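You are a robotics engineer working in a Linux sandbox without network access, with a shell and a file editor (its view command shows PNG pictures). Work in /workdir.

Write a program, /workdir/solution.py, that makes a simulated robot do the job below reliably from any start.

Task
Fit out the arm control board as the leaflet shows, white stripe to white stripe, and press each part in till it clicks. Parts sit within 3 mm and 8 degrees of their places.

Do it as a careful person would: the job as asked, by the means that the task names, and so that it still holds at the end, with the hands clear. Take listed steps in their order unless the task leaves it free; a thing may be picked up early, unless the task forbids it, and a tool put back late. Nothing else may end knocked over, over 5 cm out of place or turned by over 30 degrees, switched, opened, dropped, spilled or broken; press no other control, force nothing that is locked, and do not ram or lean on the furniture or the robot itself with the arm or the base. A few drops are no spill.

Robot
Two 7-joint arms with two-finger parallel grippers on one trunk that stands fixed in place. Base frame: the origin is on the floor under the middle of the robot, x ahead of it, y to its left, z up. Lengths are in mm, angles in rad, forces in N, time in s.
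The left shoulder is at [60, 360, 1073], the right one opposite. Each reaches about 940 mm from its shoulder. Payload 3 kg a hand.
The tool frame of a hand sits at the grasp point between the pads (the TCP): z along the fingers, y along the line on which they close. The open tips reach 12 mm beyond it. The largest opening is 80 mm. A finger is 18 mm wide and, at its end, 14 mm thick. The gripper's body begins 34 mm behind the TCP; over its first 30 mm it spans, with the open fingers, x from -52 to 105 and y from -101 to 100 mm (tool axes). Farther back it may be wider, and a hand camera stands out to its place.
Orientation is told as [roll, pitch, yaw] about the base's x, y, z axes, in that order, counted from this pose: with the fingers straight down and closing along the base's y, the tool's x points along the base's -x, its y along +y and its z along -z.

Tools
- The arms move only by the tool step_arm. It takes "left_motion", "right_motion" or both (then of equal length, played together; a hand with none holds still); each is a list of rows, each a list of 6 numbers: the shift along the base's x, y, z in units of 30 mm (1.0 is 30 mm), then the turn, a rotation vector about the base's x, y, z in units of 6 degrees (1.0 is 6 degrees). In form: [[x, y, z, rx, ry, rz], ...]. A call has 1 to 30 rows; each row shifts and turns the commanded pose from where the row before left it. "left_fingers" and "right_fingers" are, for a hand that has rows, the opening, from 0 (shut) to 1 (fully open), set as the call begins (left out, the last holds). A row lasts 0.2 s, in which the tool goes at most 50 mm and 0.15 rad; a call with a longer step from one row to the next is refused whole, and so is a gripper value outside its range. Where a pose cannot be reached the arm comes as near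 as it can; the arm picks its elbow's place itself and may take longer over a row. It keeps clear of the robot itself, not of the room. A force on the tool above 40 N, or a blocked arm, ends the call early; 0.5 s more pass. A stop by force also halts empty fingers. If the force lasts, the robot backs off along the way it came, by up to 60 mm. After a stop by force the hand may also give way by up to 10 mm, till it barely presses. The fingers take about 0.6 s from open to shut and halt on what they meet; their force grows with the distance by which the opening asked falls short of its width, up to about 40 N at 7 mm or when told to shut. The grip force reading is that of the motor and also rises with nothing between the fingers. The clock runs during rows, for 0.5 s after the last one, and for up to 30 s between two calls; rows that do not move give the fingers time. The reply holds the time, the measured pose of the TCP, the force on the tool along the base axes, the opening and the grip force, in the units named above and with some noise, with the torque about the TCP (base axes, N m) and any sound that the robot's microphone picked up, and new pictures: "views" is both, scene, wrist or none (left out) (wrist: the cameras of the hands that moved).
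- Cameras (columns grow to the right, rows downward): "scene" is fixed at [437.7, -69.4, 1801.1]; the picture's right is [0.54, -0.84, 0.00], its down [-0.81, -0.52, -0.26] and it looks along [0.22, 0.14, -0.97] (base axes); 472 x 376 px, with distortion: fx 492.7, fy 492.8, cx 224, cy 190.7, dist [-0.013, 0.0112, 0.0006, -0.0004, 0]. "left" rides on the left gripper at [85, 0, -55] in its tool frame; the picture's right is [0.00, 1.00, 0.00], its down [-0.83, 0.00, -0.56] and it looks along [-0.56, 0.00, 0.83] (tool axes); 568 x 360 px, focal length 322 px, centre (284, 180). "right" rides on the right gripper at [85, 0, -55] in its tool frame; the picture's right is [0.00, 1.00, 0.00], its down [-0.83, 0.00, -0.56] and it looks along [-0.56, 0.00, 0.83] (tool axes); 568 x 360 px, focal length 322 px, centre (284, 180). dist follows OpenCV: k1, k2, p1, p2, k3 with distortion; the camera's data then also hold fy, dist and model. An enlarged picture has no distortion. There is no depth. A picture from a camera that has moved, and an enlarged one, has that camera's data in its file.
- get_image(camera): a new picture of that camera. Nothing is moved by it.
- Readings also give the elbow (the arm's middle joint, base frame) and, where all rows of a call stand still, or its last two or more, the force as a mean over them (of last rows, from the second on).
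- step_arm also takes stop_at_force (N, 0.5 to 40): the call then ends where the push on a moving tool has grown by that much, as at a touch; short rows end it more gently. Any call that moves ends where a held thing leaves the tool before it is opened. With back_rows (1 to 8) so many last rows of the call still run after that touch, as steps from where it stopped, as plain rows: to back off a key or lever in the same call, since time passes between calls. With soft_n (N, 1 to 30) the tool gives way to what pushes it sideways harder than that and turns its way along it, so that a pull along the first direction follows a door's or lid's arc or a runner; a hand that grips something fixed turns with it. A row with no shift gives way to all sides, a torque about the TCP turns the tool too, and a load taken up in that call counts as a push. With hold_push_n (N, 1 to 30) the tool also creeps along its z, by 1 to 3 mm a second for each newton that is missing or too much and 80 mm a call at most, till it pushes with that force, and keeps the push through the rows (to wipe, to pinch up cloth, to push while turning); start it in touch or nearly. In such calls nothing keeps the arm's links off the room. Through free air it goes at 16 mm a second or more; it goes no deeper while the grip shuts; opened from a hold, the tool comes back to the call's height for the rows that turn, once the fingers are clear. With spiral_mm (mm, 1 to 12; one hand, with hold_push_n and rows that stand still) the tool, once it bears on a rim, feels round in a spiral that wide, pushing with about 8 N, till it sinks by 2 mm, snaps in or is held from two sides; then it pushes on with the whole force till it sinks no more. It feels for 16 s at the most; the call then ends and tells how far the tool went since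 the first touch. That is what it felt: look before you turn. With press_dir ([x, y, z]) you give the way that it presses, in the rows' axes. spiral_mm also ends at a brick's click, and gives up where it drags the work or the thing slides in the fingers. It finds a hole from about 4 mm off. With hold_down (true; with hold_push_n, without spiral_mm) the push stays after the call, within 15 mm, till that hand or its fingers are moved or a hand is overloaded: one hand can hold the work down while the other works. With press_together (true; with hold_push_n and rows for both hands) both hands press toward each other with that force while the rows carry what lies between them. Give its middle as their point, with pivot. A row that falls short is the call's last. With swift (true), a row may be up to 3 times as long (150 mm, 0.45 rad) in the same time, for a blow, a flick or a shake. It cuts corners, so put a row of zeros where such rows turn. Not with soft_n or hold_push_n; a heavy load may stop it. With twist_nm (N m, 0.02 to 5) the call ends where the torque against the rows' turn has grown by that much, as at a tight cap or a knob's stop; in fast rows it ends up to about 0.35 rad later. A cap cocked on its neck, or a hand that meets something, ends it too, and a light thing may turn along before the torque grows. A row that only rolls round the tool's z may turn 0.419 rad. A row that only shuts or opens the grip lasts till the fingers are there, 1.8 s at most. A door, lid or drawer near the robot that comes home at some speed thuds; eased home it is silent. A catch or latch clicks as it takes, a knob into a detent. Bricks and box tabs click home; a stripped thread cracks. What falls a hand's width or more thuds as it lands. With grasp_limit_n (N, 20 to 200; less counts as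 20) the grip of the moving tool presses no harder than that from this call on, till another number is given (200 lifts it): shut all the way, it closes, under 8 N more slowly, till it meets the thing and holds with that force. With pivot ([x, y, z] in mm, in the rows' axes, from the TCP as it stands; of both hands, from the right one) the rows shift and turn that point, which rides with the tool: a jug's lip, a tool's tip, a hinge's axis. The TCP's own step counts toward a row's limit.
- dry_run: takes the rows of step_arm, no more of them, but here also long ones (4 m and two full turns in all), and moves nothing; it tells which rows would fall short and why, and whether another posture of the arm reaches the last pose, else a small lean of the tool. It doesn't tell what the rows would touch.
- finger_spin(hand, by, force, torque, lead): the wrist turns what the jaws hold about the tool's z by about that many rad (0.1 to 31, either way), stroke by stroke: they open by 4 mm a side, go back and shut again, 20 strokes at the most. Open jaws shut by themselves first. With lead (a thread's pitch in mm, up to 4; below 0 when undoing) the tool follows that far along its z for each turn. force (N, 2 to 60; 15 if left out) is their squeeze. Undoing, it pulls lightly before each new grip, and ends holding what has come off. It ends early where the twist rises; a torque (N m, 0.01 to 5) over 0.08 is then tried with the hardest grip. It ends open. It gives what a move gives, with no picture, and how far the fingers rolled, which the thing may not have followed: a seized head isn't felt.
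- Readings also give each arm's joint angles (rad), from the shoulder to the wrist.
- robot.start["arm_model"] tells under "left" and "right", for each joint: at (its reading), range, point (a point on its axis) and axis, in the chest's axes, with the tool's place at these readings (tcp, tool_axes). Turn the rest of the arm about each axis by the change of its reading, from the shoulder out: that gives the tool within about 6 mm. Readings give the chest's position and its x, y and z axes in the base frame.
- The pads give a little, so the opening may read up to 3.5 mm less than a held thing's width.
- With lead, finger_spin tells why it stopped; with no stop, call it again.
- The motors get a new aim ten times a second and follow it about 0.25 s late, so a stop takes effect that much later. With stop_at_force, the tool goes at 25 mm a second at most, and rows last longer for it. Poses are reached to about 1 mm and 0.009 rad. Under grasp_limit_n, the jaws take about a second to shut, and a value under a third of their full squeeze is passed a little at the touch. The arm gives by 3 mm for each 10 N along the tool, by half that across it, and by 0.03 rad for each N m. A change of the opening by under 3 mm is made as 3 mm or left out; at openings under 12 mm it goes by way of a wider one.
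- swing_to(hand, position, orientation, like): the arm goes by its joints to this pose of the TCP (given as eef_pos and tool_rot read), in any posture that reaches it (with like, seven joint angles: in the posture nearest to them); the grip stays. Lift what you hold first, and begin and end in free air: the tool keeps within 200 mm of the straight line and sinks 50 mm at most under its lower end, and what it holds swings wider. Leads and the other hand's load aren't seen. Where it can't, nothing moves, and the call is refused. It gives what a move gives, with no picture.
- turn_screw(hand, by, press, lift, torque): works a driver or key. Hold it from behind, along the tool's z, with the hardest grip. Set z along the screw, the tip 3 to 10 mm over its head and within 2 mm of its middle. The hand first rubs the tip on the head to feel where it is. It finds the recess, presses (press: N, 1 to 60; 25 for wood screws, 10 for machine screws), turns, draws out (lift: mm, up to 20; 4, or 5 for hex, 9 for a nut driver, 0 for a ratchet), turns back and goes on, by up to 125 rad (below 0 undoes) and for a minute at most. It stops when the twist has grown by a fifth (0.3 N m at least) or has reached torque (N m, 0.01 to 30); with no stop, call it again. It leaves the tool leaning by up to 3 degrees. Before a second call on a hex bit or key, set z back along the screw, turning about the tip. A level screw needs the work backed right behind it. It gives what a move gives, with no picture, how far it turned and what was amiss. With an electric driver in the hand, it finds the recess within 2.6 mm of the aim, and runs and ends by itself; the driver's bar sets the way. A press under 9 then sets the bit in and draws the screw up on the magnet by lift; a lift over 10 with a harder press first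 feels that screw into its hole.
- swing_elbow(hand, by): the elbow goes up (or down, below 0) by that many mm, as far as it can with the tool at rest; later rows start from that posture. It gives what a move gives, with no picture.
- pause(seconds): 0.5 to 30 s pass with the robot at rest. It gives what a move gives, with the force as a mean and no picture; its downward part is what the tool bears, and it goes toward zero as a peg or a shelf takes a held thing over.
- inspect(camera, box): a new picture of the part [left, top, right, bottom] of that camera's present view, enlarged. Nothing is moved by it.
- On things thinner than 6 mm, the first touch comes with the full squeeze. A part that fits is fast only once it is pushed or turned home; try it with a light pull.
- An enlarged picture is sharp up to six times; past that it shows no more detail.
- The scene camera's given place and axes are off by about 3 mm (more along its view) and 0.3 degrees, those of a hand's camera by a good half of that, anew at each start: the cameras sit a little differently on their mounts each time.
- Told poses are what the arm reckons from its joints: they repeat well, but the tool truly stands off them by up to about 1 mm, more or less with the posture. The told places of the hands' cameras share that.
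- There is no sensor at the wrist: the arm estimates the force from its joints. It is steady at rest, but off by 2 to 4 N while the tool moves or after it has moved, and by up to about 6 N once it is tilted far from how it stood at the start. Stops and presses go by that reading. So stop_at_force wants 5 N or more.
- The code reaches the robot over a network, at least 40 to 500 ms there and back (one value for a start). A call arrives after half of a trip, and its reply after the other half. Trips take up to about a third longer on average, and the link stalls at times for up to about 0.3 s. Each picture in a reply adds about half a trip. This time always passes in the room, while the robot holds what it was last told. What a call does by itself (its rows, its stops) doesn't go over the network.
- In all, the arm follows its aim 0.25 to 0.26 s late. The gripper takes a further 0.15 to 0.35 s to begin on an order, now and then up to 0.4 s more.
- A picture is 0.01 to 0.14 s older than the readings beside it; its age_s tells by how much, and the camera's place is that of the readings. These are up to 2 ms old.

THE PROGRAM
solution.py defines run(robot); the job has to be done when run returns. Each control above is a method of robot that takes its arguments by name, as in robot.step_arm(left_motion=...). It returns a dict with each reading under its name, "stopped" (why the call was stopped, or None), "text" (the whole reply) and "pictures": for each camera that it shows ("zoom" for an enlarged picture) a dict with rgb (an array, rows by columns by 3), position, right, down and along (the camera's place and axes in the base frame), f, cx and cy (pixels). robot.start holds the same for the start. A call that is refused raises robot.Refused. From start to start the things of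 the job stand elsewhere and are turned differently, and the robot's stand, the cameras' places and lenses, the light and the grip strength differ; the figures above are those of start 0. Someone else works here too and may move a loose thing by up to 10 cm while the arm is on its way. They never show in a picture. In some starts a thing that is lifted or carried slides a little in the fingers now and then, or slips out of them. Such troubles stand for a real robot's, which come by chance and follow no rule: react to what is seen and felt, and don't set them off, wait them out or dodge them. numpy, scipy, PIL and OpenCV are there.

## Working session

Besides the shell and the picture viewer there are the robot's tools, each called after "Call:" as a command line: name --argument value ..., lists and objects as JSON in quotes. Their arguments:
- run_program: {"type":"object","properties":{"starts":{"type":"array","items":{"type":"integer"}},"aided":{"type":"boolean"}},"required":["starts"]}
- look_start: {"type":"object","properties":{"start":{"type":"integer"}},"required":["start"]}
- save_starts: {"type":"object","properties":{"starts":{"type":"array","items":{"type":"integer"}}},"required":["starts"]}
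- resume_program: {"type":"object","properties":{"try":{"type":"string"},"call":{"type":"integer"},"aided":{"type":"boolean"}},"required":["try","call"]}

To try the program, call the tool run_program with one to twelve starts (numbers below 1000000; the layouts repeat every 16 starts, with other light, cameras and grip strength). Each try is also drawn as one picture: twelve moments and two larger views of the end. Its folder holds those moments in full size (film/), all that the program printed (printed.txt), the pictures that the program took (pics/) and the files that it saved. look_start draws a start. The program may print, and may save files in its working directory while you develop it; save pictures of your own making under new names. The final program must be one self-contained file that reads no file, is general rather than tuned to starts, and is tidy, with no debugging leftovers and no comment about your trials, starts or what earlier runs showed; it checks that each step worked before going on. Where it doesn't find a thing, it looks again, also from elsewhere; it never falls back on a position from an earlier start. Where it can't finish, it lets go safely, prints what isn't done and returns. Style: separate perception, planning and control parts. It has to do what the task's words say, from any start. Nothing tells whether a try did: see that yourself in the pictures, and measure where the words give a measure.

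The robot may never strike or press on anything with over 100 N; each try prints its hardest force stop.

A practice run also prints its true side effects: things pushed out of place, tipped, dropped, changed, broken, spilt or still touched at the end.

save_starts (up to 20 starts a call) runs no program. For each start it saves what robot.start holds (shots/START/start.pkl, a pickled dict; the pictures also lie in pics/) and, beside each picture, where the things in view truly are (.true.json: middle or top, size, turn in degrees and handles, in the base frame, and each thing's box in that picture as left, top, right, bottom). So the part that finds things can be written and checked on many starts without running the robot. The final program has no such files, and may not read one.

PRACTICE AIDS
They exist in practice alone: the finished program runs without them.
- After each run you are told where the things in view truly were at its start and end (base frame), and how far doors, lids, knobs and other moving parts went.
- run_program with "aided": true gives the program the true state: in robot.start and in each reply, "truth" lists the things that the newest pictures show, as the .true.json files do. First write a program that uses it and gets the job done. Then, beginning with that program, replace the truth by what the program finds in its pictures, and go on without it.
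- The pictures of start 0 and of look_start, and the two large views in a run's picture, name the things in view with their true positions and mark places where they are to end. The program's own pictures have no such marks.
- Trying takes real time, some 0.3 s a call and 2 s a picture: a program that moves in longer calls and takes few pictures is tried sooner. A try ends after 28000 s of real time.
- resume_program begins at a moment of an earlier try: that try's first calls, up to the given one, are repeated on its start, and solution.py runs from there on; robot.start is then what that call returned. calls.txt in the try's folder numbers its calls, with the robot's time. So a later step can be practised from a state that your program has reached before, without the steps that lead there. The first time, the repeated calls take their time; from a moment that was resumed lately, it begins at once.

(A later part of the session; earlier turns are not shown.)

```bash
cd /workdir; cat src/00_head.py src/10_geom.py src/20_solid.py src/25_kit.py src/27_hand.py
```

```text
"""Fit out the arm control board.

The parts lie strewn about, mostly on their sides.  Each one is measured with a hand camera,
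picked up, passed from hand to hand until it is held from its top, and pressed into its socket.

Sections: geometry, models, perception, planning, control, the job.
Lengths are in mm.  A pose is a 4 x 4 matrix; poses are in the base frame unless named otherwise.
"""
import copy
import itertools
from contextlib import suppress
from dataclasses import dataclass, field, replace
from functools import cache, cached_property

import cv2
import numpy as np
from scipy.spatial import ConvexHull
from scipy.spatial.transform import Rotation, Slerp

# ======================================================================================
# Geometry
# ======================================================================================

UP = np.array([0.0, 0.0, 1.0])


def unit(v):
    v = np.asarray(v, float)
    return v / np.maximum(np.linalg.norm(v, axis=-1, keepdims=True), 1e-12)


def turn(axis, degrees):
    """Rotation matrix about 'x', 'y' or 'z'."""
    return Rotation.from_euler(axis, degrees, degrees=True).as_matrix()


def rotvec(matrix):
    return Rotation.from_matrix(matrix).as_rotvec()


def from_rotvec(vector):
    return Rotation.from_rotvec(vector).as_matrix()


def pose(position=(0, 0, 0), rotation=np.eye(3)):
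    position, rotation = np.asarray(position, float), np.asarray(rotation, float)
    out = np.zeros(np.broadcast_shapes(position.shape[:-1], rotation.shape[:-2]) + (4, 4))
    out[..., :3, :3], out[..., :3, 3], out[..., 3, 3] = rotation, position, 1.0
    return out


def inverse(frame):
    back = np.swapaxes(frame[..., :3, :3], -1, -2)
    return pose(-(back @ frame[..., :3, 3:])[..., 0], back)


def apply(frame, points):
    return np.asarray(points, float) @ frame[:3, :3].T + frame[:3, 3]


def shifted(frame, offset):
    """The pose moved by an offset along the base axes."""
    return pose(frame[..., :3, 3] + offset, frame[..., :3, :3])


def backed(frame, distance):
    """The tool pose drawn back along its fingers."""
    return frame @ pose((0, 0, -distance))


def difference(a, b):
    """Distance in mm and angle in degrees between two poses."""
    angle = np.linalg.norm(rotvec(a[:3, :3].T @ b[:3, :3]))
    return np.linalg.norm(a[:3, 3] - b[:3, 3]), np.degrees(angle)


def blend(a, b, shares):
    """Poses on the straight way from a to b."""
    shares = np.asarray(shares, float)[:, None]
    spin = from_rotvec(shares * rotvec(b[:3, :3] @ a[:3, :3].T))
    return pose(a[:3, 3] + shares * (b[:3, 3] - a[:3, 3]), spin @ a[:3, :3])


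@dataclass
class Boxes:
    """Oriented boxes; the last leading axis counts the boxes of one body."""
    centre: np.ndarray
    axes: np.ndarray
    half: np.ndarray

    @staticmethod
    def from_limits(limits):
        """From rows of (x0, x1, y0, y1, z0, z1)."""
        limits = np.asarray(limits, float)
        low, high = limits[..., 0::2], limits[..., 1::2]
        return Boxes((low + high) / 2, np.broadcast_to(np.eye(3), low.shape + (3,)), np.abs(high - low) / 2)

    @staticmethod
    def join(groups):
        return Boxes(*(np.concatenate([getattr(g, name) for g in groups]) for name in ("centre", "axes", "half")))

    def __getitem__(self, index):
        return Boxes(self.centre[index], self.axes[index], self.half[index])

    def placed(self, frames):
        rotation = frames[..., None, :3, :3]
        centre = (rotation @ self.centre[..., None])[..., 0] + frames[..., None, :3, 3]
        return Boxes(centre, rotation @ self.axes, np.broadcast_to(self.half, centre.shape))

    def near(self, point, radius):
        local = np.abs(((point - self.centre)[:, None, :] @ self.axes)[:, 0])
        return self[np.linalg.norm(np.maximum(local - self.half, 0), axis=1) < radius]


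def pair_gaps(a, b):
    """Width of the best separating slab between boxes a[i] and b[i]; below zero they overlap."""
    relative = np.swapaxes(a.axes, -1, -2) @ b.axes
    size = np.abs(relative)
    offset = ((b.centre - a.centre)[:, None, :] @ a.axes)[:, 0]
    gap = (np.abs(offset) - a.half - (size @ b.half[..., None])[..., 0]).max(1)
    offset_b = (offset[:, None, :] @ relative)[:, 0]
    gap = np.maximum(gap, (np.abs(offset_b) - b.half - (a.half[:, None, :] @ size)[:, 0]).max(1))
    rest_b = b.half[:, None, [1, 2, 0]] * size[:, :, [2, 0, 1]] + b.half[:, None, [2, 0, 1]] * size[:, :, [1, 2, 0]]
    for i, j, k in ((0, 1, 2), (1, 2, 0), (2, 0, 1)):
        length = np.sqrt(np.maximum(1 - relative[:, i] ** 2, 1e-9))
        reach = a.half[:, j, None] * size[:, k] + a.half[:, k, None] * size[:, j] + rest_b[:, i]
        apart = np.abs(offset[:, k, None] * relative[:, j] - offset[:, j, None] * relative[:, k]) - reach
        gap = np.maximum(gap, np.where(length > 0.05, apart / length, -1e9).max(1))
    return gap


def gaps(bodies, obstacles, limit=12.0):
    """For each box of each body, its distance from the nearest obstacle, up to a limit."""
    shape = bodies.centre.shape[:-1]
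    flat = Boxes(bodies.centre.reshape(-1, 3), bodies.axes.reshape(-1, 3, 3), bodies.half.reshape(-1, 3))
    radius = np.linalg.norm(flat.half, axis=1)
    out = np.full(len(radius), float(limit))
    for centre, axes, half in zip(obstacles.centre, obstacles.axes, obstacles.half):
        outside = np.maximum(np.abs((flat.centre - centre) @ axes) - half, 0)
        close = np.flatnonzero(np.linalg.norm(outside, axis=1) - radius < out)
        if len(close):
            other = Boxes(centre[None], axes[None], half[None])
            out[close] = np.minimum(out[close], pair_gaps(flat[close], other))
    return out.reshape(shape)


class Chain:
    """Kinematics of one arm, from the joint axes that the robot tells."""

    REST = np.array([0.3, 0.2, 0.1, 2.1, 0.0, 0.8, -0.8])
    STIFFNESS = np.array([0.0, 0.0, 1.0, 0.0, 0.1, 0.0, 0.1])
    LEVER = 300.0

    def __init__(self, model, chest):
        self.zero = np.array(model["at"])
        self.low, self.high = np.array(model["range"]).T
        self.points = apply(chest, model["point"])
        self.axes = unit(np.array(model["axis"]) @ chest[:3, :3].T)
        self.tool = chest @ pose(model["tcp"], Rotation.from_matrix(np.array(model["tool_axes"]).T).as_matrix())

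    def forward(self, joints):
        """Tool poses, with a point on each joint and its axis, for rows of joint angles."""
        rotation, shift = np.eye(3)[None], np.zeros((len(joints), 3))
        points, axes = [], []
        for point, axis, angle in zip(self.points, self.axes, (joints - self.zero).T):
            points.append(rotation @ point + shift)
            axes.append(np.broadcast_to(rotation @ axis, shift.shape))
            cross = np.cross(np.eye(3), axis)
            angle = angle[:, None, None]
            rotation = rotation @ (np.eye(3) + np.sin(angle) * cross + (1 - np.cos(angle)) * (cross @ cross))
            shift = points[-1] - rotation @ point
        return pose(shift, rotation) @ self.tool, np.stack(points, 1), np.stack(axes, 1)

    def solve(self, targets):
        """Joint angles for tool poses, and how far they stay from the limits (below zero: out of reach)."""
        joints = np.tile(self.REST, (len(targets), 1))
        middle = (self.low[6] + self.high[6]) / 2
        for step in range(26):
            tools, points, axes = self.forward(joints)
            if step == 0:
                across = np.einsum("ni,nij->nj", targets[:, :3, 0], tools[:, :3, :3])
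                joints[:, 6] += np.arctan2(across[:, 1], across[:, 0]) * (axes[:, 6] * tools[:, :3, 2]).sum(1)
                continue
            error = np.hstack([(targets[:, :3, 3] - tools[:, :3, 3]) / self.LEVER,
                               rotvec(targets[:, :3, :3] @ np.swapaxes(tools[:, :3, :3], 1, 2))])
            jacobian = np.concatenate([np.cross(axes, tools[:, None, :3, 3] - points) / self.LEVER, axes], 2)
            gram = np.swapaxes(jacobian, 1, 2) @ jacobian + 0.003 * np.eye(6)
            drift = np.zeros_like(joints)
            if step < 20:
                crowding = np.maximum(self.low + 0.3 - joints, 0) - np.maximum(joints - self.high + 0.3, 0)
                drift = 0.3 * self.STIFFNESS * (self.REST - joints) + (0.8 * crowding if step > 9 else 0)
            wanted = error - (drift[:, None, :] @ jacobian)[:, 0]
            move = drift + (jacobian @ np.linalg.solve(gram, wanted[..., None]))[..., 0]
            joints += move / np.maximum(1, np.abs(move).max(1, keepdims=True) / 0.5)
            if step < 10:
                joints[:, 6] = (joints[:, 6] - middle + np.pi) % (2 * np.pi) - np.pi + middle
            joints[:, :6] = np.clip(joints[:, :6], self.low[:6], self.high[:6])
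        room = np.minimum(joints - self.low, self.high - joints)
        room[:, 3] = np.minimum(room[:, 3], joints[:, 3] - 0.62)
        return joints, np.where(np.abs(error).max(1) < 0.01, room.min(1), -1.0)




# ======================================================================================
# Models
# ======================================================================================

(MAT, FOAM, TABLE, STEEL, LACQUER, BLACK, WHITE, SILVER, GOLD, GREEN, MOSS, TEAL, PURPLE, RED, YELLOW, CYAN, NAVY,
 HOLLOW, PRINT, OTHER) = range(20)


def block(x, y, z, bevel=0.0, corner=0.0, taper=(0.0, 0.0, 0.0)):
    """Corners of a box with the spans x, y, z; a single number is a width about zero.

    All edges may be bevelled, the upright ones cut off, or the lower end drawn in by (dx, dy) over a height.
    """
    spans = np.array([(-s / 2, s / 2) if np.isscalar(s) else s for s in (x, y, z)], float)
    signs = np.array(list(itertools.product((-1, 1), repeat=3)))
    corners = spans.mean(1) + signs * (spans[:, 1] - spans[:, 0]) / 2
    if bevel:
        return np.vstack([corners - signs * bevel * (1 - keep) for keep in np.eye(3)])
    if corner:
        return np.vstack([corners - signs * corner * cut for cut in np.eye(3)[:2]])
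    if taper[2]:
        low = signs[:, 2] < 0
        return np.vstack([corners + low[:, None] * UP * taper[2], (corners - signs * (*taper[:2], 0))[low]])
    return corners


def around(middle, width):
    return middle - width / 2, middle + width / 2


def disc(x, y, radius, z, sides=12):
    angles = np.arange(sides) * 2 * np.pi / sides
    return np.array([(x + radius * np.cos(a), y + radius * np.sin(a), h) for a in angles for h in z])


class Shape:
    """A rigid thing made of convex solids, each given as (colour, corner points)."""

    def __init__(self, solids, spacing=0.8):
        self.spacing = spacing
        self.colours = np.array([colour for colour, _ in solids] + [OTHER])
        self.corners = np.vstack([points for _, points in solids])
        low, high = self.corners.min(0), self.corners.max(0)
        self.middle = (low + high) / 2
        self.radius = np.linalg.norm(self.corners - self.middle, axis=1).max()
        self.centres = np.array([(points.min(0) + points.max(0)) / 2 for _, points in solids])
        self.radii = np.array([np.linalg.norm(np.ptp(points, axis=0)) / 2 for _, points in solids])
        self.planes, ends, sides, first = [], [], [], 0
        for _, points in solids:
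            hull = ConvexHull(points)
            self.planes.append(np.unique(hull.equations.round(6), axis=0))
            for i, neighbours in enumerate(hull.neighbors):
                for k, j in enumerate(neighbours):
                    if i < j and hull.equations[i, :3] @ hull.equations[j, :3] < 0.999:
                        ends.append(first + np.delete(hull.simplices[i], k))
                        sides.append(hull.equations[[i, j], :3])
            first += len(points)
        ends = np.array(ends)
        lengths = np.linalg.norm(self.corners[ends[:, 1]] - self.corners[ends[:, 0]], axis=1)
        counts = np.round(lengths / spacing - 0.3).astype(int).clip(0)
        edge = np.repeat(np.arange(len(ends)), counts)
        order = np.random.default_rng(0).permutation(len(edge))
        self.shares = np.concatenate([(np.arange(n) + 0.5) / n for n in counts if n])[order, None]
        self.ends = ends[edge[order]]
        start, end = self.corners[self.ends[:, 0]], self.corners[self.ends[:, 1]]
        self.edge_points = start + self.shares * (end - start)
        self.edge_ways = unit(end - start)
        self.edge_sides = np.array(sides)[edge[order]]

    def cast(self, origins, rays):
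        """For unit rays: distance to the first hit, with the colour and the normal there."""
        origins = np.broadcast_to(origins, rays.shape)
        along = self.centres @ rays.T - (origins * rays).sum(1)
        away = (self.centres ** 2).sum(1)[:, None] - 2 * self.centres @ origins.T + (origins ** 2).sum(1)
        close = away - along ** 2 < self.radii[:, None] ** 2
        depth, solid, normal = np.full(len(rays), np.inf), np.full(len(rays), -1), np.zeros(rays.shape)
        for index in np.flatnonzero(close.any(1)):
            which, planes = np.flatnonzero(close[index]), self.planes[index]
            slope = planes[:, :3] @ rays[which].T + 1e-12
            meet = -(planes[:, :3] @ origins[which].T + planes[:, 3:]) / slope
            entries = np.where(slope < 0, meet, -np.inf)
            entry = entries.max(0)
            hit = (entry < np.where(slope > 0, meet, np.inf).min(0)) & (entry < depth[which]) & (entry > 0)
            which = which[hit]
            depth[which], solid[which], normal[which] = entry[hit], index, planes[entries[:, hit].argmax(0), :3]
        return depth, self.colours[solid], normal


def pair(offset):
    return -offset, offset


def prong(colour, x, width, thickness, taper):
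    return colour, block(around(x, width), thickness, (-PIN_LENGTH, 0), taper=taper)


def motor_plug():
    solids = [(GREEN, block(22, 10, (0, 15), bevel=0.6)),
              prong(GREEN, -4.6, 9.2, 5, (0.8, 0.8, 1.5)), prong(GREEN, 6.7, 5, 5, (0.8, 0.8, 1.5))]
    for x in (np.arange(4) - 1.5) * 5.05:
        solids += [(MOSS, block(around(x, 3.5), (5, 5.05), (6, 10.5))), (SILVER, disc(x, 0, 1.95, (15, 15.15), 8))]
    return solids


def carrier(colour, width, length, row, pins):
    """A small circuit board on two rows of pins, with its white stripe."""
    solids = [(colour, block(width, length, (2.5, 4.1))),
              (WHITE, block(width - 0.2, (0.1 - length / 2, 4.1 - length / 2), (4.1, 4.2)))]
    for x in pair(row):
        solids.append((BLACK, block(around(x, 2.5), pins * 2.54, (0, 2.5))))
        solids += [(GOLD, block(around(x, 0.85), around(y, 0.85), (-PIN_LENGTH, 5)))
                   for y in (np.arange(pins) - (pins - 1) / 2) * 2.54]
    return solids


def driver(colour):
    fins = [(colour, block(around(x, 1.4), (-5, 9), (7, 16))) for x in (np.arange(5) - 2) * 2.9]
    return carrier(colour, 16, 23, 6.35, 8) + [(colour, block(13, (-5, 9), (4.1, 7)))] + fins


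def relay():
    blades = [prong(SILVER, x, 1.3, 8, (0.35, 0.35, 1.5)) for x in pair(6)]
    return [(NAVY, block(19, 15.4, (0, 16), bevel=0.6))] + blades


def fuse(colour):
    blades = [prong(SILVER, x, 5.1, 0.8, (0.25, 0.25, 1.5)) for x in pair(4.75)]
    return [(colour, block(18.9, 4.4, (0, 10.4), bevel=0.4)), (colour, block(19, 5.4, (10.4, 13), bevel=0.4))] + blades


def fan():
    solids = [(BLACK, block(86, 40, (22, 24.6), corner=2.6)), (BLACK, block(40, 40, (24.6, 34.7), corner=2.6))]
    for x in pair(40):
        solids += [(BLACK, block(around(x, 5.8), 19.8, (0, 22))), prong(BLACK, x, 3, 14, (0.65, 0.65, 1.5))]
    return solids + [(SILVER, disc(x, y, 2, (34.7, 35.1), 8)) for x in pair(16) for y in pair(16)]


def arming_plug():
    round_ = np.arange(6) * np.pi / 3
    wire = 4.9 + 1.8 * np.cos(round_)
    rings = [np.column_stack([wire * np.cos(a), 1.8 * np.sin(round_), 18 + wire * np.sin(a)])
             for a in np.linspace(-0.5, np.pi + 0.5, 8)]
    return [(YELLOW, block(20, 10.1, (0, 16.1), bevel=1.1)), prong(YELLOW, -4, 7.4, 6.1, (0.8, 0.8, 1.6)),
            prong(YELLOW, 5.8, 4.1, 4.1, (0.8, 0.8, 1.6))] + [(RED, np.vstack(two)) for two in zip(rings, rings[1:])]


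@dataclass(eq=False)
class Kind:
    """A kind of part.  Its frame lies under its body: pins down, stripe toward -y, wide prong toward -x.

    hull: boxes that enclose it.  grips: boxes that the pads may squeeze, each with the axes on which they may.
    """
    name: str
    solids: list
    colour: int
    hull: list
    grips: list
    keyed: bool = True

    @cached_property
    def shape(self):
        return Shape(self.solids)

    @cached_property
    def boxes(self):
        return Boxes.from_limits(self.hull)


def module(name, solids, colour, width, length, row, pins, top):
    board = (*pair(width / 2), *pair(length / 2), 2.5, 4.1)
    rows = [(*around(x, 2.5), *pair(pins * 1.27), 0, 2.5) for x in pair(row)]
    rows += [(*around(x, 1), *pair(pins * 1.27 - 0.8), -PIN_LENGTH, 0) for x in pair(row)]
    return Kind(name, solids, colour, [top, board] + rows, [(top, "xy"), (board, "xy")])


def canned(name, colour, width, length, row, pins, can):
    solids = carrier(colour, width, length, row, pins) + [(SILVER, block(13, can, (4.1, 10), bevel=0.4))]
    return module(name, solids, colour, width, length, row, pins, (-6.5, 6.5, *can, 4.1, 10))


def plain(name, solids, colour, body, others, keyed=True):
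    return Kind(name, solids, colour, [body] + others, [(body, "xy")], keyed)


PIN_LENGTH = 6.0
HEAT_SINK = (-6.5, 6.5, -5, 9, 4.1, 16)
FUSE_BODY, FUSE_BLADES = (-9.5, 9.5, -2.6, 2.6, 0, 13), [(-7.3, 7.3, -0.5, 0.5, -6, 0)]
FAN_BODY, FAN_PLATE = (-20, 20, -20, 20, 22, 35), (-43, 43, -20, 20, 22, 24.6)
FAN_LEGS = [(*around(x, 6), -10, 10, 0, 22) for x in pair(40)]

MOTOR_PLUG = plain("motor plug", motor_plug(), GREEN, (-11, 11, -5, 5, 0, 15), [(-9.2, 9.2, -2.5, 2.5, -6, 0)])
PURPLE_DRIVER = module("purple stepper driver", driver(PURPLE), PURPLE, 16, 23, 6.35, 8, HEAT_SINK)
RED_DRIVER = module("red stepper driver", driver(RED), RED, 16, 23, 6.35, 8, HEAT_SINK)
NETWORK = canned("network module", TEAL, 20, 30, 7.62, 8, (-1.1, 11.9))
PROCESSOR = canned("processor module", BLACK, 23, 42, 8.89, 14, (-7.1, 18.1))
RELAY = plain("relay", relay(), NAVY, (-9.5, 9.5, -7.7, 7.7, 0, 16), [(-6.7, 6.7, -4, 4, -6, 0)], keyed=False)
RED_FUSE = plain("10 A fuse", fuse(RED), RED, FUSE_BODY, FUSE_BLADES, keyed=False)
BLUE_FUSE = plain("15 A fuse", fuse(CYAN), CYAN, FUSE_BODY, FUSE_BLADES, keyed=False)
FAN = Kind("fan", fan(), BLACK,
           [FAN_BODY, FAN_PLATE] + FAN_LEGS + [(*around(x, 3), -7, 7, -6, 0) for x in pair(40)],
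           [(FAN_BODY, "xyz")] + [(leg, "xy") for leg in FAN_LEGS], keyed=False)
ARMING_PLUG = plain("arming plug", arming_plug(), YELLOW, (-10, 10, -5, 5, 0, 16),
                    [(-7.7, 7.9, -3, 3, -6, 0), (-6.7, 6.7, -1.8, 1.8, 16, 24.7)])
KINDS = (MOTOR_PLUG, PURPLE_DRIVER, RED_DRIVER, NETWORK, PROCESSOR, RELAY, RED_FUSE, BLUE_FUSE, FAN, ARMING_PLUG)

# The board's frame lies in the middle of its top face: x away from the robot, y to the left.
SOCKET_HEIGHT = 6.8
PLATE_TOP, FOAM_TOP, MAT_TOP, TABLE_TOP = -11.7, -6.0, -20.0, -22.0
AXIS_ROWS = (78, 38, -2, -42)
FOAM_PADS = [(-163, 110, 143.8, 260, MAT_TOP, FOAM_TOP), (-163, 110, -260, -143.8, MAT_TOP, FOAM_TOP),
             (-177.6, -141.8, -55.7, 55.7, MAT_TOP, FOAM_TOP)]
PAD_MIDDLE = 203.0
CIRCUIT_LIMITS = (-70, 70, -105, 105, -1.6, 0)
PLATE_LIMITS = (-85.3, 85.3, -121.2, 121.2, MAT_TOP, PLATE_TOP)
MAT_LIMITS = (-230, 135, -300, 300, TABLE_TOP - 30, MAT_TOP)
TABLE_LIMITS = (-250, 450, -900, 900, TABLE_TOP - 120, TABLE_TOP)


def sockets():
    """Colour and limits of each socket."""
    rows = [(GREEN, 54, y, 9, 22.6) for y in AXIS_ROWS]
    rows += [(BLACK, 14, y + side, 24.2, 5.3) for y in AXIS_ROWS for side in pair(6.35)]
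    rows += [(BLACK, -40, 78 + side, 39.5, 5.3) for side in pair(8.89)]
    rows += [(BLACK, -44, 33 + side, 24.2, 5.3) for side in pair(7.62)]
    rows += [(BLACK, -44, y + side, 12, 5.2) for y in (-12, -52) for side in pair(6)]
    rows += [(WHITE, 14, y, 18, 7) for y in (58, -22)] + [(WHITE, x, -84, 5.2, 18.7) for x in (20, -12)]
    rows += [(YELLOW, 54, -80, 10.2, 11.4), (YELLOW, 54, -89.8, 8.2, 8.2)]
    return [(colour, (*around(x, depth), *around(y, width), 0, SOCKET_HEIGHT)) for colour, x, y, depth, width in rows]


def board_solids():
    stripes = [(-2.5, y, 18) for y in AXIS_ROWS] + [(-63.8, 78, 23), (-61.8, 33, 20)]
    solids = [slab(LACQUER, CIRCUIT_LIMITS), slab(STEEL, PLATE_LIMITS)]
    solids += [(WHITE, block(around(x, 4), around(y, width), (0, 0.1))) for x, y, width in stripes]
    for colour, limits in sockets():
        solids.append(slab(colour, limits))
        if colour in (BLACK, WHITE):
            solids.append(slab(HOLLOW, np.add(limits, (0.75, -0.75, 0.75, -0.75, SOCKET_HEIGHT - 0.1, 0.02))))
    return solids


def slab(colour, limits):
    return colour, block(*np.reshape(limits, (3, 2)))


BOARD = Shape(board_solids(), spacing=1.5)
PADS = Shape([slab(FOAM, limits) for limits in FOAM_PADS], spacing=4)
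STUD = PRINT, disc(114, -280, 7, (MAT_TOP, MAT_TOP + 2))
GROUND = Shape([slab(MAT, MAT_LIMITS), slab(TABLE, TABLE_LIMITS), STUD], spacing=100)

# The leaflet's frame lies in the middle of its lower edge, z up its slope.  Its dark drawings are (y, z, width, height).
LEAFLET_LEAN = 30.0
LEAFLET_LIMITS = (0, 150, -212, 212, 0, 308)
LEAFLET = Shape([slab(PRINT, (0, 3, *LEAFLET_LIMITS[2:]))], spacing=100)
DRAWINGS = ((152, 231, 74, 50), (100, 55, 92, 62), (-102, 48, 96, 67))


@dataclass(eq=False)
class Seat:
    kind: Kind
    x: float
    y: float

    def poses(self, board):
        """The poses in which the part sits rightly."""
        return board @ pose((self.x, self.y, SOCKET_HEIGHT), turn("z", [-90] if self.kind.keyed else [-90, 90]))

    def __str__(self):
        return f"{self.kind.name} at ({self.x}, {self.y}) on the board"


# The leaflet's steps, in their order.
STEPS = (
    [Seat(MOTOR_PLUG, 54, y) for y in AXIS_ROWS],
    [Seat(kind, 14, y) for kind, y in zip((PURPLE_DRIVER, PURPLE_DRIVER, RED_DRIVER, PURPLE_DRIVER), AXIS_ROWS)],
    [Seat(PROCESSOR, -40, 78), Seat(NETWORK, -44, 33)],
    [Seat(RELAY, -44, -12), Seat(RELAY, -44, -52)],
    [Seat(RED_FUSE, 20, -84), Seat(BLUE_FUSE, -12, -84)],
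    [Seat(FAN, 14, 18)],
    [Seat(ARMING_PLUG, 54, -84)],
)

# The hand, in its tool frame.
TIP, PAD_BACK, PAD_HALF, WIDEST = 12.0, -5.7, 8.8, 80.0
DOWNWARD = np.diag([-1.0, 1.0, -1.0])
FINGER = np.array([(-6.6, 6.6, 0, 14.3, 10, TIP), (-PAD_HALF, PAD_HALF, 0, 14.3, PAD_BACK, 10),
                   (-10, 10, 8, 21.5, -15, PAD_BACK), (-11.2, 11.2, 12.5, 29, -37, -15)])
PALM = np.array([(-23, 23, -103, 103, -100, -36), (-53, -26, -17, 17, -87, -47), (74, 112, -14, 14, -86, -48),
                 (23, 80, -5, 5, -104, -64), (-48, 48, -48, 48, -215, -100), (-50, 10, -90, 90, -150, -105)], float)


def hand_limits(opening, travel=0.0):
    """Limits of the boxes of hands, the fingers' first; these also fill the travel over which each one closes."""
    opening, travel = np.broadcast_arrays(np.asarray(opening, float), travel)
    fingers = np.broadcast_to(FINGER, opening.shape + FINGER.shape).copy()
    fingers[..., 2] += (opening / 2 - travel)[..., None]
    fingers[..., 3] += (opening / 2)[..., None]
    mirrored = fingers * (1, 1, -1, -1, 1, 1)
    both = np.stack([fingers, mirrored], -2).reshape(opening.shape + (8, 6))
    return np.concatenate([both, np.broadcast_to(PALM, opening.shape + PALM.shape)], -2)


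def hand_boxes(opening, travel=0.0):
    return Boxes.from_limits(hand_limits(opening, travel))


def finger_solids(opening):
    """Both fingers; each solid is given by its rings of (half width, inner face, outer face, z)."""
    tip = ((8.8, 9.2), (7.25, 10.75), (5.4, 11.8))
    finger = ((BLACK, [(x, 0, 9.43, z) for x, z in ((8.77, -5.64), *tip)]),
              (WHITE, [(x, 9.43, 14.27, z) for x, z in ((8.85, -6), *tip)]),
              (WHITE, [(8.85, 8.1, 14.27, -6), (11.1, 17.6, 29.1, -24)]))
    return [(colour, np.array([(x, side * (opening / 2 + y), z) for half, *faces, z in rings
                               for x in pair(half) for y in faces]))
            for colour, rings in finger for side in (-1, 1)]


@cache
def finger_shape(opening):
    return Shape(finger_solids(opening))


@cache
def hand_shape(opening):
    """The hand, to tell what it hides."""
    rest = [slab(OTHER, limits) for limits in hand_limits(opening)[6:]]
    return Shape(finger_solids(opening) + rest, spacing=50)
```

```bash
cd /workdir; cat src/30_see.py src/37_find.py src/40_bench.py
```

```text
# ======================================================================================
# Perception
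# ======================================================================================

# A tint is (log R/G, log B/G).  Glare and shade spread each colour along a line of tints.
# Rows: colour, how usual it is, the line's two ends, scatter, darkest and brightest value (the mat's green is 100).
SWATCHES = (
    (MAT, 1.0, (-0.26, 0.24), (-0.30, 0.27), 0.022, 50, 185),
    (MAT, 0.8, (-0.18, 0.18), (-0.30, 0.27), 0.03, 15, 80),
    (FOAM, 1.0, (0.29, 0.08), (0.34, 0.07), 0.03, 40, 270),
    (FOAM, 0.6, (0.12, 0.15), (0.38, 0.06), 0.06, 20, 130),
    (TABLE, 1.0, (0.0, 0.0), (0.01, -0.02), 0.025, 60, 280),
    (STEEL, 1.0, (0.0, 0.0), (-0.03, 0.03), 0.03, 20, 260),
    (STEEL, 0.5, (0.0, 0.0), (-0.25, 0.22), 0.04, 15, 130),
    (LACQUER, 1.0, (-0.46, -0.22), (-0.95, -0.35), 0.05, 35, 110),
    (LACQUER, 1.0, (-0.15, -0.06), (-0.46, -0.22), 0.04, 55, 190),
    (LACQUER, 0.7, (0.0, 0.0), (-0.15, -0.06), 0.03, 130, 280),
    (MOSS, 1.0, (-0.15, -0.11), (-0.5, -0.42), 0.04, 25, 85),
    (MOSS, 0.3, (-0.05, -0.04), (-0.3, -0.25), 0.04, 70, 150),
    (BLACK, 1.0, (0.0, 0.0), (-0.03, 0.02), 0.04, 0, 72),
    (BLACK, 0.3, (0.0, 0.0), (-0.02, 0.01), 0.03, 0, 150),
    (BLACK, 0.3, (0.1, -0.2), (-0.2, 0.2), 0.12, 0, 50),
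    (WHITE, 1.0, (0.0, 0.0), (-0.02, 0.01), 0.035, 90, 400),
    (SILVER, 1.0, (0.0, -0.02), (-0.03, 0.03), 0.05, 50, 400),
    (SILVER, 0.3, (0.0, 0.0), (-0.6, 0.6), 0.08, 15, 170),
    (SILVER, 0.1, (0.0, 0.0), (0.01, 0.0), 0.7, 15, 170),
    (GOLD, 1.0, (0.08, -0.3), (0.2, -0.8), 0.08, 40, 280),
    (GOLD, 0.25, (-0.05, 0.0), (0.2, -0.3), 0.18, 30, 300),
    (GREEN, 1.0, (-0.58, -0.41), (-0.84, -0.58), 0.05, 45, 210),
    (GREEN, 0.7, (-0.6, -0.2), (-0.75, -0.45), 0.09, 25, 100),
    (GREEN, 0.4, (-0.3, -0.22), (-0.58, -0.41), 0.04, 130, 250),
    (TEAL, 1.0, (-0.4, 0.0), (-0.88, 0.0), 0.05, 25, 120),
    (TEAL, 0.5, (-0.08, 0.0), (-0.4, 0.0), 0.035, 70, 190),
    (PURPLE, 1.0, (0.35, 0.65), (0.6, 1.0), 0.11, 20, 270),
    (PURPLE, 0.5, (0.15, 0.35), (0.35, 0.65), 0.1, 15, 300),
    (RED, 1.0, (0.85, 0.0), (1.7, -0.28), 0.13, 30, 300),
    (RED, 0.6, (0.48, 0.0), (0.85, 0.0), 0.06, 130, 320),
    (RED, 0.6, (0.6, 0.2), (1.0, 0.05), 0.12, 15, 100),
    (YELLOW, 1.0, (0.16, -1.0), (0.18, -2.6), 0.09, 45, 260),
    (YELLOW, 0.5, (0.15, -0.55), (0.16, -1.0), 0.08, 30, 280),
    (CYAN, 1.0, (-0.55, 0.37), (-0.98, 0.45), 0.045, 35, 220),
    (CYAN, 0.5, (-0.27, 0.25), (-0.55, 0.37), 0.03, 175, 260),
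    (NAVY, 1.0, (-0.4, 0.52), (-0.9, 0.7), 0.055, 20, 220),
    (NAVY, 0.6, (-0.25, 0.38), (-0.4, 0.52), 0.04, 15, 240),
    (HOLLOW, 1.0, (0.0, 0.0), (0.01, 0.0), 0.6, 0, 400),
)
MAT_TINT, TINTS, VALUES = np.array([-0.29, 0.27]), 104, 24


def tint_of(rgb):
    logs = np.log(np.asarray(rgb, np.float32) + 8)
    return logs[..., [0, 2]] - logs[..., 1:2]


def shade_of(rgb):
    """Row of the colour table for each pixel."""
    tints = (np.arcsinh(tint_of(rgb) / 0.4) * 20 + TINTS / 2).astype(np.int32).clip(0, TINTS - 1)
    values = (np.log(rgb.max(-1) / 8 + 1) * 6).astype(np.int32).clip(0, VALUES - 1)
    return (tints[..., 0] * TINTS + tints[..., 1]) * VALUES + values


@cache
def colour_table():
    """How well each shade suits each colour."""
    steps = 0.4 * np.sinh((np.arange(TINTS) + 0.5 - TINTS / 2) / 20)
    tint = np.stack(np.meshgrid(steps, steps, indexing="ij"), -1).reshape(-1, 1, 2)
    value = 8 * np.exp((np.arange(VALUES) + 0.5) / 6)
    table = np.zeros((TINTS ** 2 * VALUES, OTHER + 1), np.float32)
    for colour, usual, start, end, scatter, darkest, brightest in SWATCHES:
        along = np.subtract(end, start)
        share = np.clip((tint - start) @ along / (along @ along), 0, 1)
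        off = np.linalg.norm(tint - start - share[..., None] * along, axis=2) / (scatter + 1.2 / value)
        beyond = np.maximum(np.log((darkest + 8) / value), np.log(value / (brightest + 8))).clip(0)
        suits = usual * np.exp(-0.5 * (off - 0.7).clip(0) ** 2 - 0.5 * (beyond / 0.18) ** 2)
        table[:, colour] = np.maximum(table[:, colour], suits.ravel())
    return table


def white_balance(rgb):
    """Gains that give the blue mat, which fills much of the picture, its usual colour."""
    pixels = cv2.blur(rgb, (5, 5))[::3, ::3].reshape(-1, 3)
    tints, middle = tint_of(pixels), np.array([-0.22, 0.18])
    for radius in (0.25, 0.15, 0.1, 0.06, 0.06):
        on_mat = np.linalg.norm(tints - middle, axis=1) < radius
        if on_mat.mean() < 0.01:
            return None
        middle = np.median(tints[on_mat], 0)
    red, blue = np.exp(MAT_TINT - middle)
    return np.array([red, 1, blue], np.float32) * 100 / np.median(pixels[on_mat, 1]).astype(np.float32)


class View:
    """A picture with the pose of its camera; screens are the (shape, pose) pairs that may hide things in it."""

    def __init__(self, picture, camera, gains, screens=(), ground=()):
        self.rgb, self.focal = picture["rgb"], picture["f"]
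        self.centre = np.array([picture["cx"], picture["cy"]]) - 0.5
        self.size = np.array(self.rgb.shape[1::-1])
        self.camera, self.gains, self.screens, self.ground = camera, gains, list(screens), list(ground)
        self.blurred = {}

    @property
    def eye(self):
        return self.camera[:3, 3]

    def among(self, bodies):
        """The same view, with more things known to be there."""
        view = copy.copy(self)
        view.screens, view.blurred = self.screens + list(bodies), {}
        return view

    def project(self, points):
        local = (points - self.eye) @ self.camera[:3, :3]
        return self.centre + self.focal * local[..., :2] / np.maximum(local[..., 2:], 1e-3)

    def shows(self, points, border=2):
        pixels = self.project(points)
        return ((pixels >= border) & (pixels < self.size - border)).all(-1)

    def grain(self, point):
        """Size of a pixel at a point."""
        return (point - self.eye) @ self.camera[:3, 2] / self.focal

    def sample(self, points, step):
        """Colours at a 2-D array of points that lie about step apart."""
        blur = int(np.clip(np.round(2 * np.log2(step / self.grain(points.reshape(-1, 3)[0]))), 0, 8))
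        if blur not in self.blurred:
            self.blurred[blur] = cv2.GaussianBlur(self.rgb * self.gains, (0, 0), 0.5 * 2 ** (blur / 2))
        pixels = self.project(points).astype(np.float32)
        return cv2.remap(self.blurred[blur], pixels, None, cv2.INTER_LINEAR, borderMode=cv2.BORDER_REPLICATE)

    def cast(self, rays, bodies):
        """Distance to the nearest of the bodies along each ray from the camera, and its colour."""
        depth, colour = np.full(len(rays), np.inf), np.full(len(rays), OTHER)
        for shape, frame in bodies:
            found, tint, _ = shape.cast(apply(inverse(frame), self.eye), rays @ frame[:3, :3])
            colour, depth = np.where(found < depth, tint, colour), np.minimum(found, depth)
        return depth, colour


class Scan:
    """Lines across the edges of a shape in one view, with the evidence for the edge at each step along them."""

    STEPS = np.arange(-15, 16)

    def __init__(self, view, shape, frame, reach, count):
        grain = view.grain(apply(frame, shape.middle))
        self.step = max(reach / 12, 0.6 * grain)
        self.noise = 0.07 + 0.35 * grain
        eye = apply(inverse(frame), view.eye)
        sight = shape.edge_points - eye
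        facing = (shape.edge_sides @ sight[:, :, None] < 0).any((1, 2))
        shown = np.flatnonzero(facing & view.shows(apply(frame, shape.edge_points), 4))
        self.index, self.length = shown[:count], shape.spacing * max(len(shown) / count, 1)
        across, colours = self._visible(view, shape, frame, eye, max(0.3, 1.2 * grain))
        self.local = shape.edge_points[self.index]
        self.points, self.across = apply(frame, self.local), across @ frame[:3, :3].T
        self.offsets = self.STEPS[3:-3] * self.step
        self.evidence = self._evidence(view, colours) if len(self.index) else np.zeros((0, len(self.offsets)))

    def _visible(self, view, shape, frame, eye, aside):
        """Keeps the edge points that nothing hides and that part unlike faces; gives the colours on both sides."""
        sight = shape.edge_points[self.index] - eye
        across = np.cross(unit(sight), shape.edge_ways[self.index])
        broadside = np.linalg.norm(across, axis=1) > 0.3
        across = unit(across)
        rays = unit(np.vstack([sight, sight - aside * across, sight + aside * across]))
        depth, colours, normals = shape.cast(eye, rays)
        screen = view.cast(rays @ frame[:3, :3].T, view.screens)[0].reshape(3, -1)
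        distance = np.linalg.norm(sight, axis=1)
        colours, normals = colours.reshape(3, -1)[1:], normals.reshape(3, -1, 3)[1:]
        seen = (depth[:len(sight)] > distance - 0.15) & (screen.min(0) > distance - 0.5)
        parting = (colours[0] != colours[1]) | (((normals[0] * normals[1]).sum(1) < 0.8) & (colours[0] != OTHER))
        keep = broadside & seen & parting
        self.index = self.index[keep]
        return across[keep], colours[:, keep]

    def _evidence(self, view, colours):
        rgb = view.sample(self.points[:, None] + self.STEPS[:, None] * self.step * self.across[:, None], self.step)
        slope = np.linalg.norm(rgb[:, 2:] - rgb[:, :-2], axis=2)
        peak = cv2.dilate(slope, np.ones((1, 5)))[:, 2:-2] + 1e-3
        floor = 1.5 + 2.5 * np.percentile(slope, 35) + 0.04 * rgb[:, 3:-3].max(2)
        edge = (slope[:, 2:-2] / peak) ** 4 * peak ** 3 / (peak ** 3 + floor ** 3)
        shades = shade_of(rgb)
        for own, other, side in zip(colours, colours[::-1], (shades[:, :-6], shades[:, 6:])):
            suits = colour_table()[side, np.where(own == OTHER, other, own)[:, None]]
            edge *= np.where((own == OTHER)[:, None], 1 - 0.7 * suits, 0.1 + 0.9 * np.sqrt(suits))
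        self.weights = np.where(colours[0] == colours[1], 0.4, 1.0)
        return edge

    def match(self, frame, shift, spread):
        """For each line, how far its edge lies from that of the shape at this pose, and the trust in that."""
        points = apply(frame, self.local)
        gap = self.offsets - ((points + shift - self.points) * self.across).sum(1)[:, None]
        belief = self.evidence * np.exp(-0.5 * (gap / spread) ** 2)
        total = belief.sum(1) + 1e-9
        return points, (belief * gap).sum(1) / total, total / (total + 0.25)


@dataclass
class Fit:
    """A fitted pose, the shift of each view, and the lengths of edge that were looked for and found."""
    pose: np.ndarray
    shifts: np.ndarray
    asked: float
    found: float

    @property
    def support(self):
        return self.found / max(self.asked, 15)


def fit(shape, frame, views, reaches=(3.0, 1.4, 0.7), doubt=(8, 8, 8, 25, 25, 25), axes=np.eye(3), slack=0.5,
        count=500):
    """Moves a shape from a first guess till its edges lie on those in the views.

    The doubt in the guess is given in mm and degrees along some axes; each view may be off by about slack.
    """
    guess, shifts = frame, np.zeros((len(views), 3))
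    firmness = np.repeat(np.broadcast_to(slack, len(views)) ** -2.0, 3)
    spin = np.kron(np.eye(2), axes)
    anchor = spin @ np.diag(1 / np.r_[doubt[:3], np.radians(doubt[3:])] ** 2) @ spin.T
    for reach in reaches:
        scans = [Scan(view, shape, shifted(frame, shift), reach, count) for view, shift in zip(views, shifts)]
        for spread in (5.0, 4.0, 3.0, 2.5, 2.0, 1.5, 1.2):
            middle = apply(frame, shape.middle)
            normal = np.diag(np.r_[np.zeros(6), firmness])
            normal[:6, :6] = anchor
            back = np.r_[apply(guess, shape.middle) - middle, rotvec(guess[:3, :3] @ frame[:3, :3].T)]
            pull = np.r_[anchor @ back, -shifts.ravel() * firmness]
            found = asked = 0.0
            for k, scan in enumerate(scans):
                if not len(scan.index):
                    continue
                points, gap, trust = scan.match(frame, shifts[k], spread * scan.step)
                trust *= scan.weights
                found, asked = found + trust.sum() * scan.length, asked + scan.weights.sum() * scan.length
                rows = np.hstack([scan.across, np.cross(points - middle, scan.across), scan.across])
                weighed = rows.T * trust * 20 / (max(len(gap), 60) * max(scan.noise, scan.step / 2) ** 2)
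                slots = np.r_[0:6, 6 + 3 * k:9 + 3 * k]
                normal[np.ix_(slots, slots)] += weighed @ rows
                pull[slots] += weighed @ gap
            move = np.linalg.solve(normal, pull) * (1.5 if spread > 2.2 else 1.0)
            rotation = from_rotvec(move[3:6])
            frame = pose(middle + move[:3] - rotation @ middle, rotation) @ frame
            shifts += move[6:].reshape(-1, 3)
    return Fit(frame, shifts, asked, found)


def find_board(view):
    """Rough pose of the circuit board, as the green oblong in a view from above; None if there is none."""
    step = 3.0
    x, y = np.meshgrid(np.arange(350, 900, step), np.arange(-330, 330, step), indexing="ij")
    ticks = np.arange(-52, 53) * step
    best = (0.45, None)
    for height, yaw in itertools.product(range(700, 821, 20), range(-20, 21, 4)):
        points = np.stack([x, y, np.full(x.shape, height)], -1)
        tint = tint_of(view.sample(points, step))
        green = ((tint[..., 0] < -0.09) & (tint[..., 1] < -0.03) & view.shows(points)).astype(np.float32)
        along, across = np.abs(np.stack(np.meshgrid(ticks, ticks, indexing="ij"), -1) @ turn("z", yaw)[:2, :2]).T
        inside, rim = (along.T < 70) & (across.T < 105), (along.T < 85) & (across.T < 120)
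        kernel = inside / inside.sum() - (rim & ~inside) / (rim & ~inside).sum()
        score = cv2.filter2D(green, -1, kernel.astype(np.float32), borderType=cv2.BORDER_CONSTANT)
        if score.max() > best[0]:
            best = score.max(), pose(points.reshape(-1, 3)[score.argmax()], turn("z", yaw))
    return best[1]


def find_leaflet(view, board):
    """Pose of the leaflet behind the board, by its dark drawings; None if they are not seen."""
    step = 5.0
    y, z = np.meshgrid(np.arange(-400, 401, step), np.arange(0, 300, step))
    cells = np.stack([0 * y, y, z], -1)
    card = np.abs(y[0]) <= 205
    dark = sum((np.abs(y - a) < w / 2) & (np.abs(z - b) < h / 2) for a, b, w, h in DRAWINGS)[:, card].astype(np.float32)
    best = (0.33, None)
    for x, yaw in itertools.product(np.arange(110, 290, 4.0), np.arange(-24, 25, 2.0)):
        frame = board @ pose((x, 0, TABLE_TOP), turn("z", yaw) @ turn("y", LEAFLET_LEAN))
        points = apply(frame, cells)
        grey = view.sample(points, step).max(2)
        score = cv2.matchTemplate(-grey, dark, cv2.TM_CCOEFF_NORMED)[0]
        if score.max() > best[0]:
            best = score.max(), frame @ pose((0, y[0, score.argmax()] + 205, 0))
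    return best[1]


@dataclass
class Bench:
    """What is known of the work place."""
    board: np.ndarray = None
    leaflet: np.ndarray = None
    loose: list = field(default_factory=list)
    fitted: list = field(default_factory=list)
    blemishes: list = field(default_factory=list)

    def fixtures(self):
        if self.board is None:
            return Boxes.from_limits([(250, 1500, -900, 900, 0, 850), (680, 1500, -900, 900, 0, 1020)])
        neighbours = [(-250, 450, side * 425, side * 900, MAT_TOP, 60) for side in (-1, 1)]
        limits = [TABLE_LIMITS, MAT_LIMITS, PLATE_LIMITS, np.add(CIRCUIT_LIMITS, (0, 0, 0, 0, PLATE_TOP, 0.5)),
                  (430, 900, -900, 900, -100, 900), *FOAM_PADS, *neighbours, *(limits for _, limits in sockets())]
        if self.leaflet is None:
            frame = self.board @ pose((130, 0, TABLE_TOP), turn("y", LEAFLET_LEAN))
            leaflet = Boxes.from_limits([np.multiply(LEAFLET_LIMITS, (1, 1, 1.8, 1.8, 1, 1))]).placed(frame)
        else:
            leaflet = Boxes.from_limits([np.add(LEAFLET_LIMITS, (-4, 0, -6, 6, 0, 6))]).placed(self.leaflet)
        return Boxes.join([Boxes.from_limits(limits).placed(self.board), leaflet])

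    def parts(self, without=()):
        return [part for part in self.loose + self.fitted if part not in without]

    def obstacles(self, without=()):
        return Boxes.join([self.fixtures()] + [part.boxes for part in self.parts(without)])

    def screens(self):
        """The fixed things that stand up from the table."""
        known = ((BOARD, self.board), (PADS, self.board), (LEAFLET, self.leaflet))
        return [body for body in known if body[1] is not None]

    def ground(self):
        return [] if self.board is None else [(GROUND, self.board)]

    def bodies(self, without=()):
        return [part.body for part in self.parts(without)]

    def lies_free(self, part):
        """Whether a part lies along the middle of a foam pad, with no other near it."""
        place = apply(inverse(self.board), part.middle)
        alone = all(gaps(part.boxes, other.boxes, 30).min() > 25 for other in self.loose if other is not part)
        return alone and abs(abs(place[1]) - PAD_MIDDLE) < 20 and -140 < place[0] < 80

    def missing(self):
        """The kinds of which fewer parts are known than the board takes."""
        known = [part.kind for part in self.parts()]
        needed = [seat.kind for step in STEPS for seat in step]
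        return [kind for kind in KINDS if known.count(kind) < needed.count(kind)]

    def unfinished(self):
        """The kinds of which not all parts are fitted."""
        return replace(self, loose=[]).missing()
```

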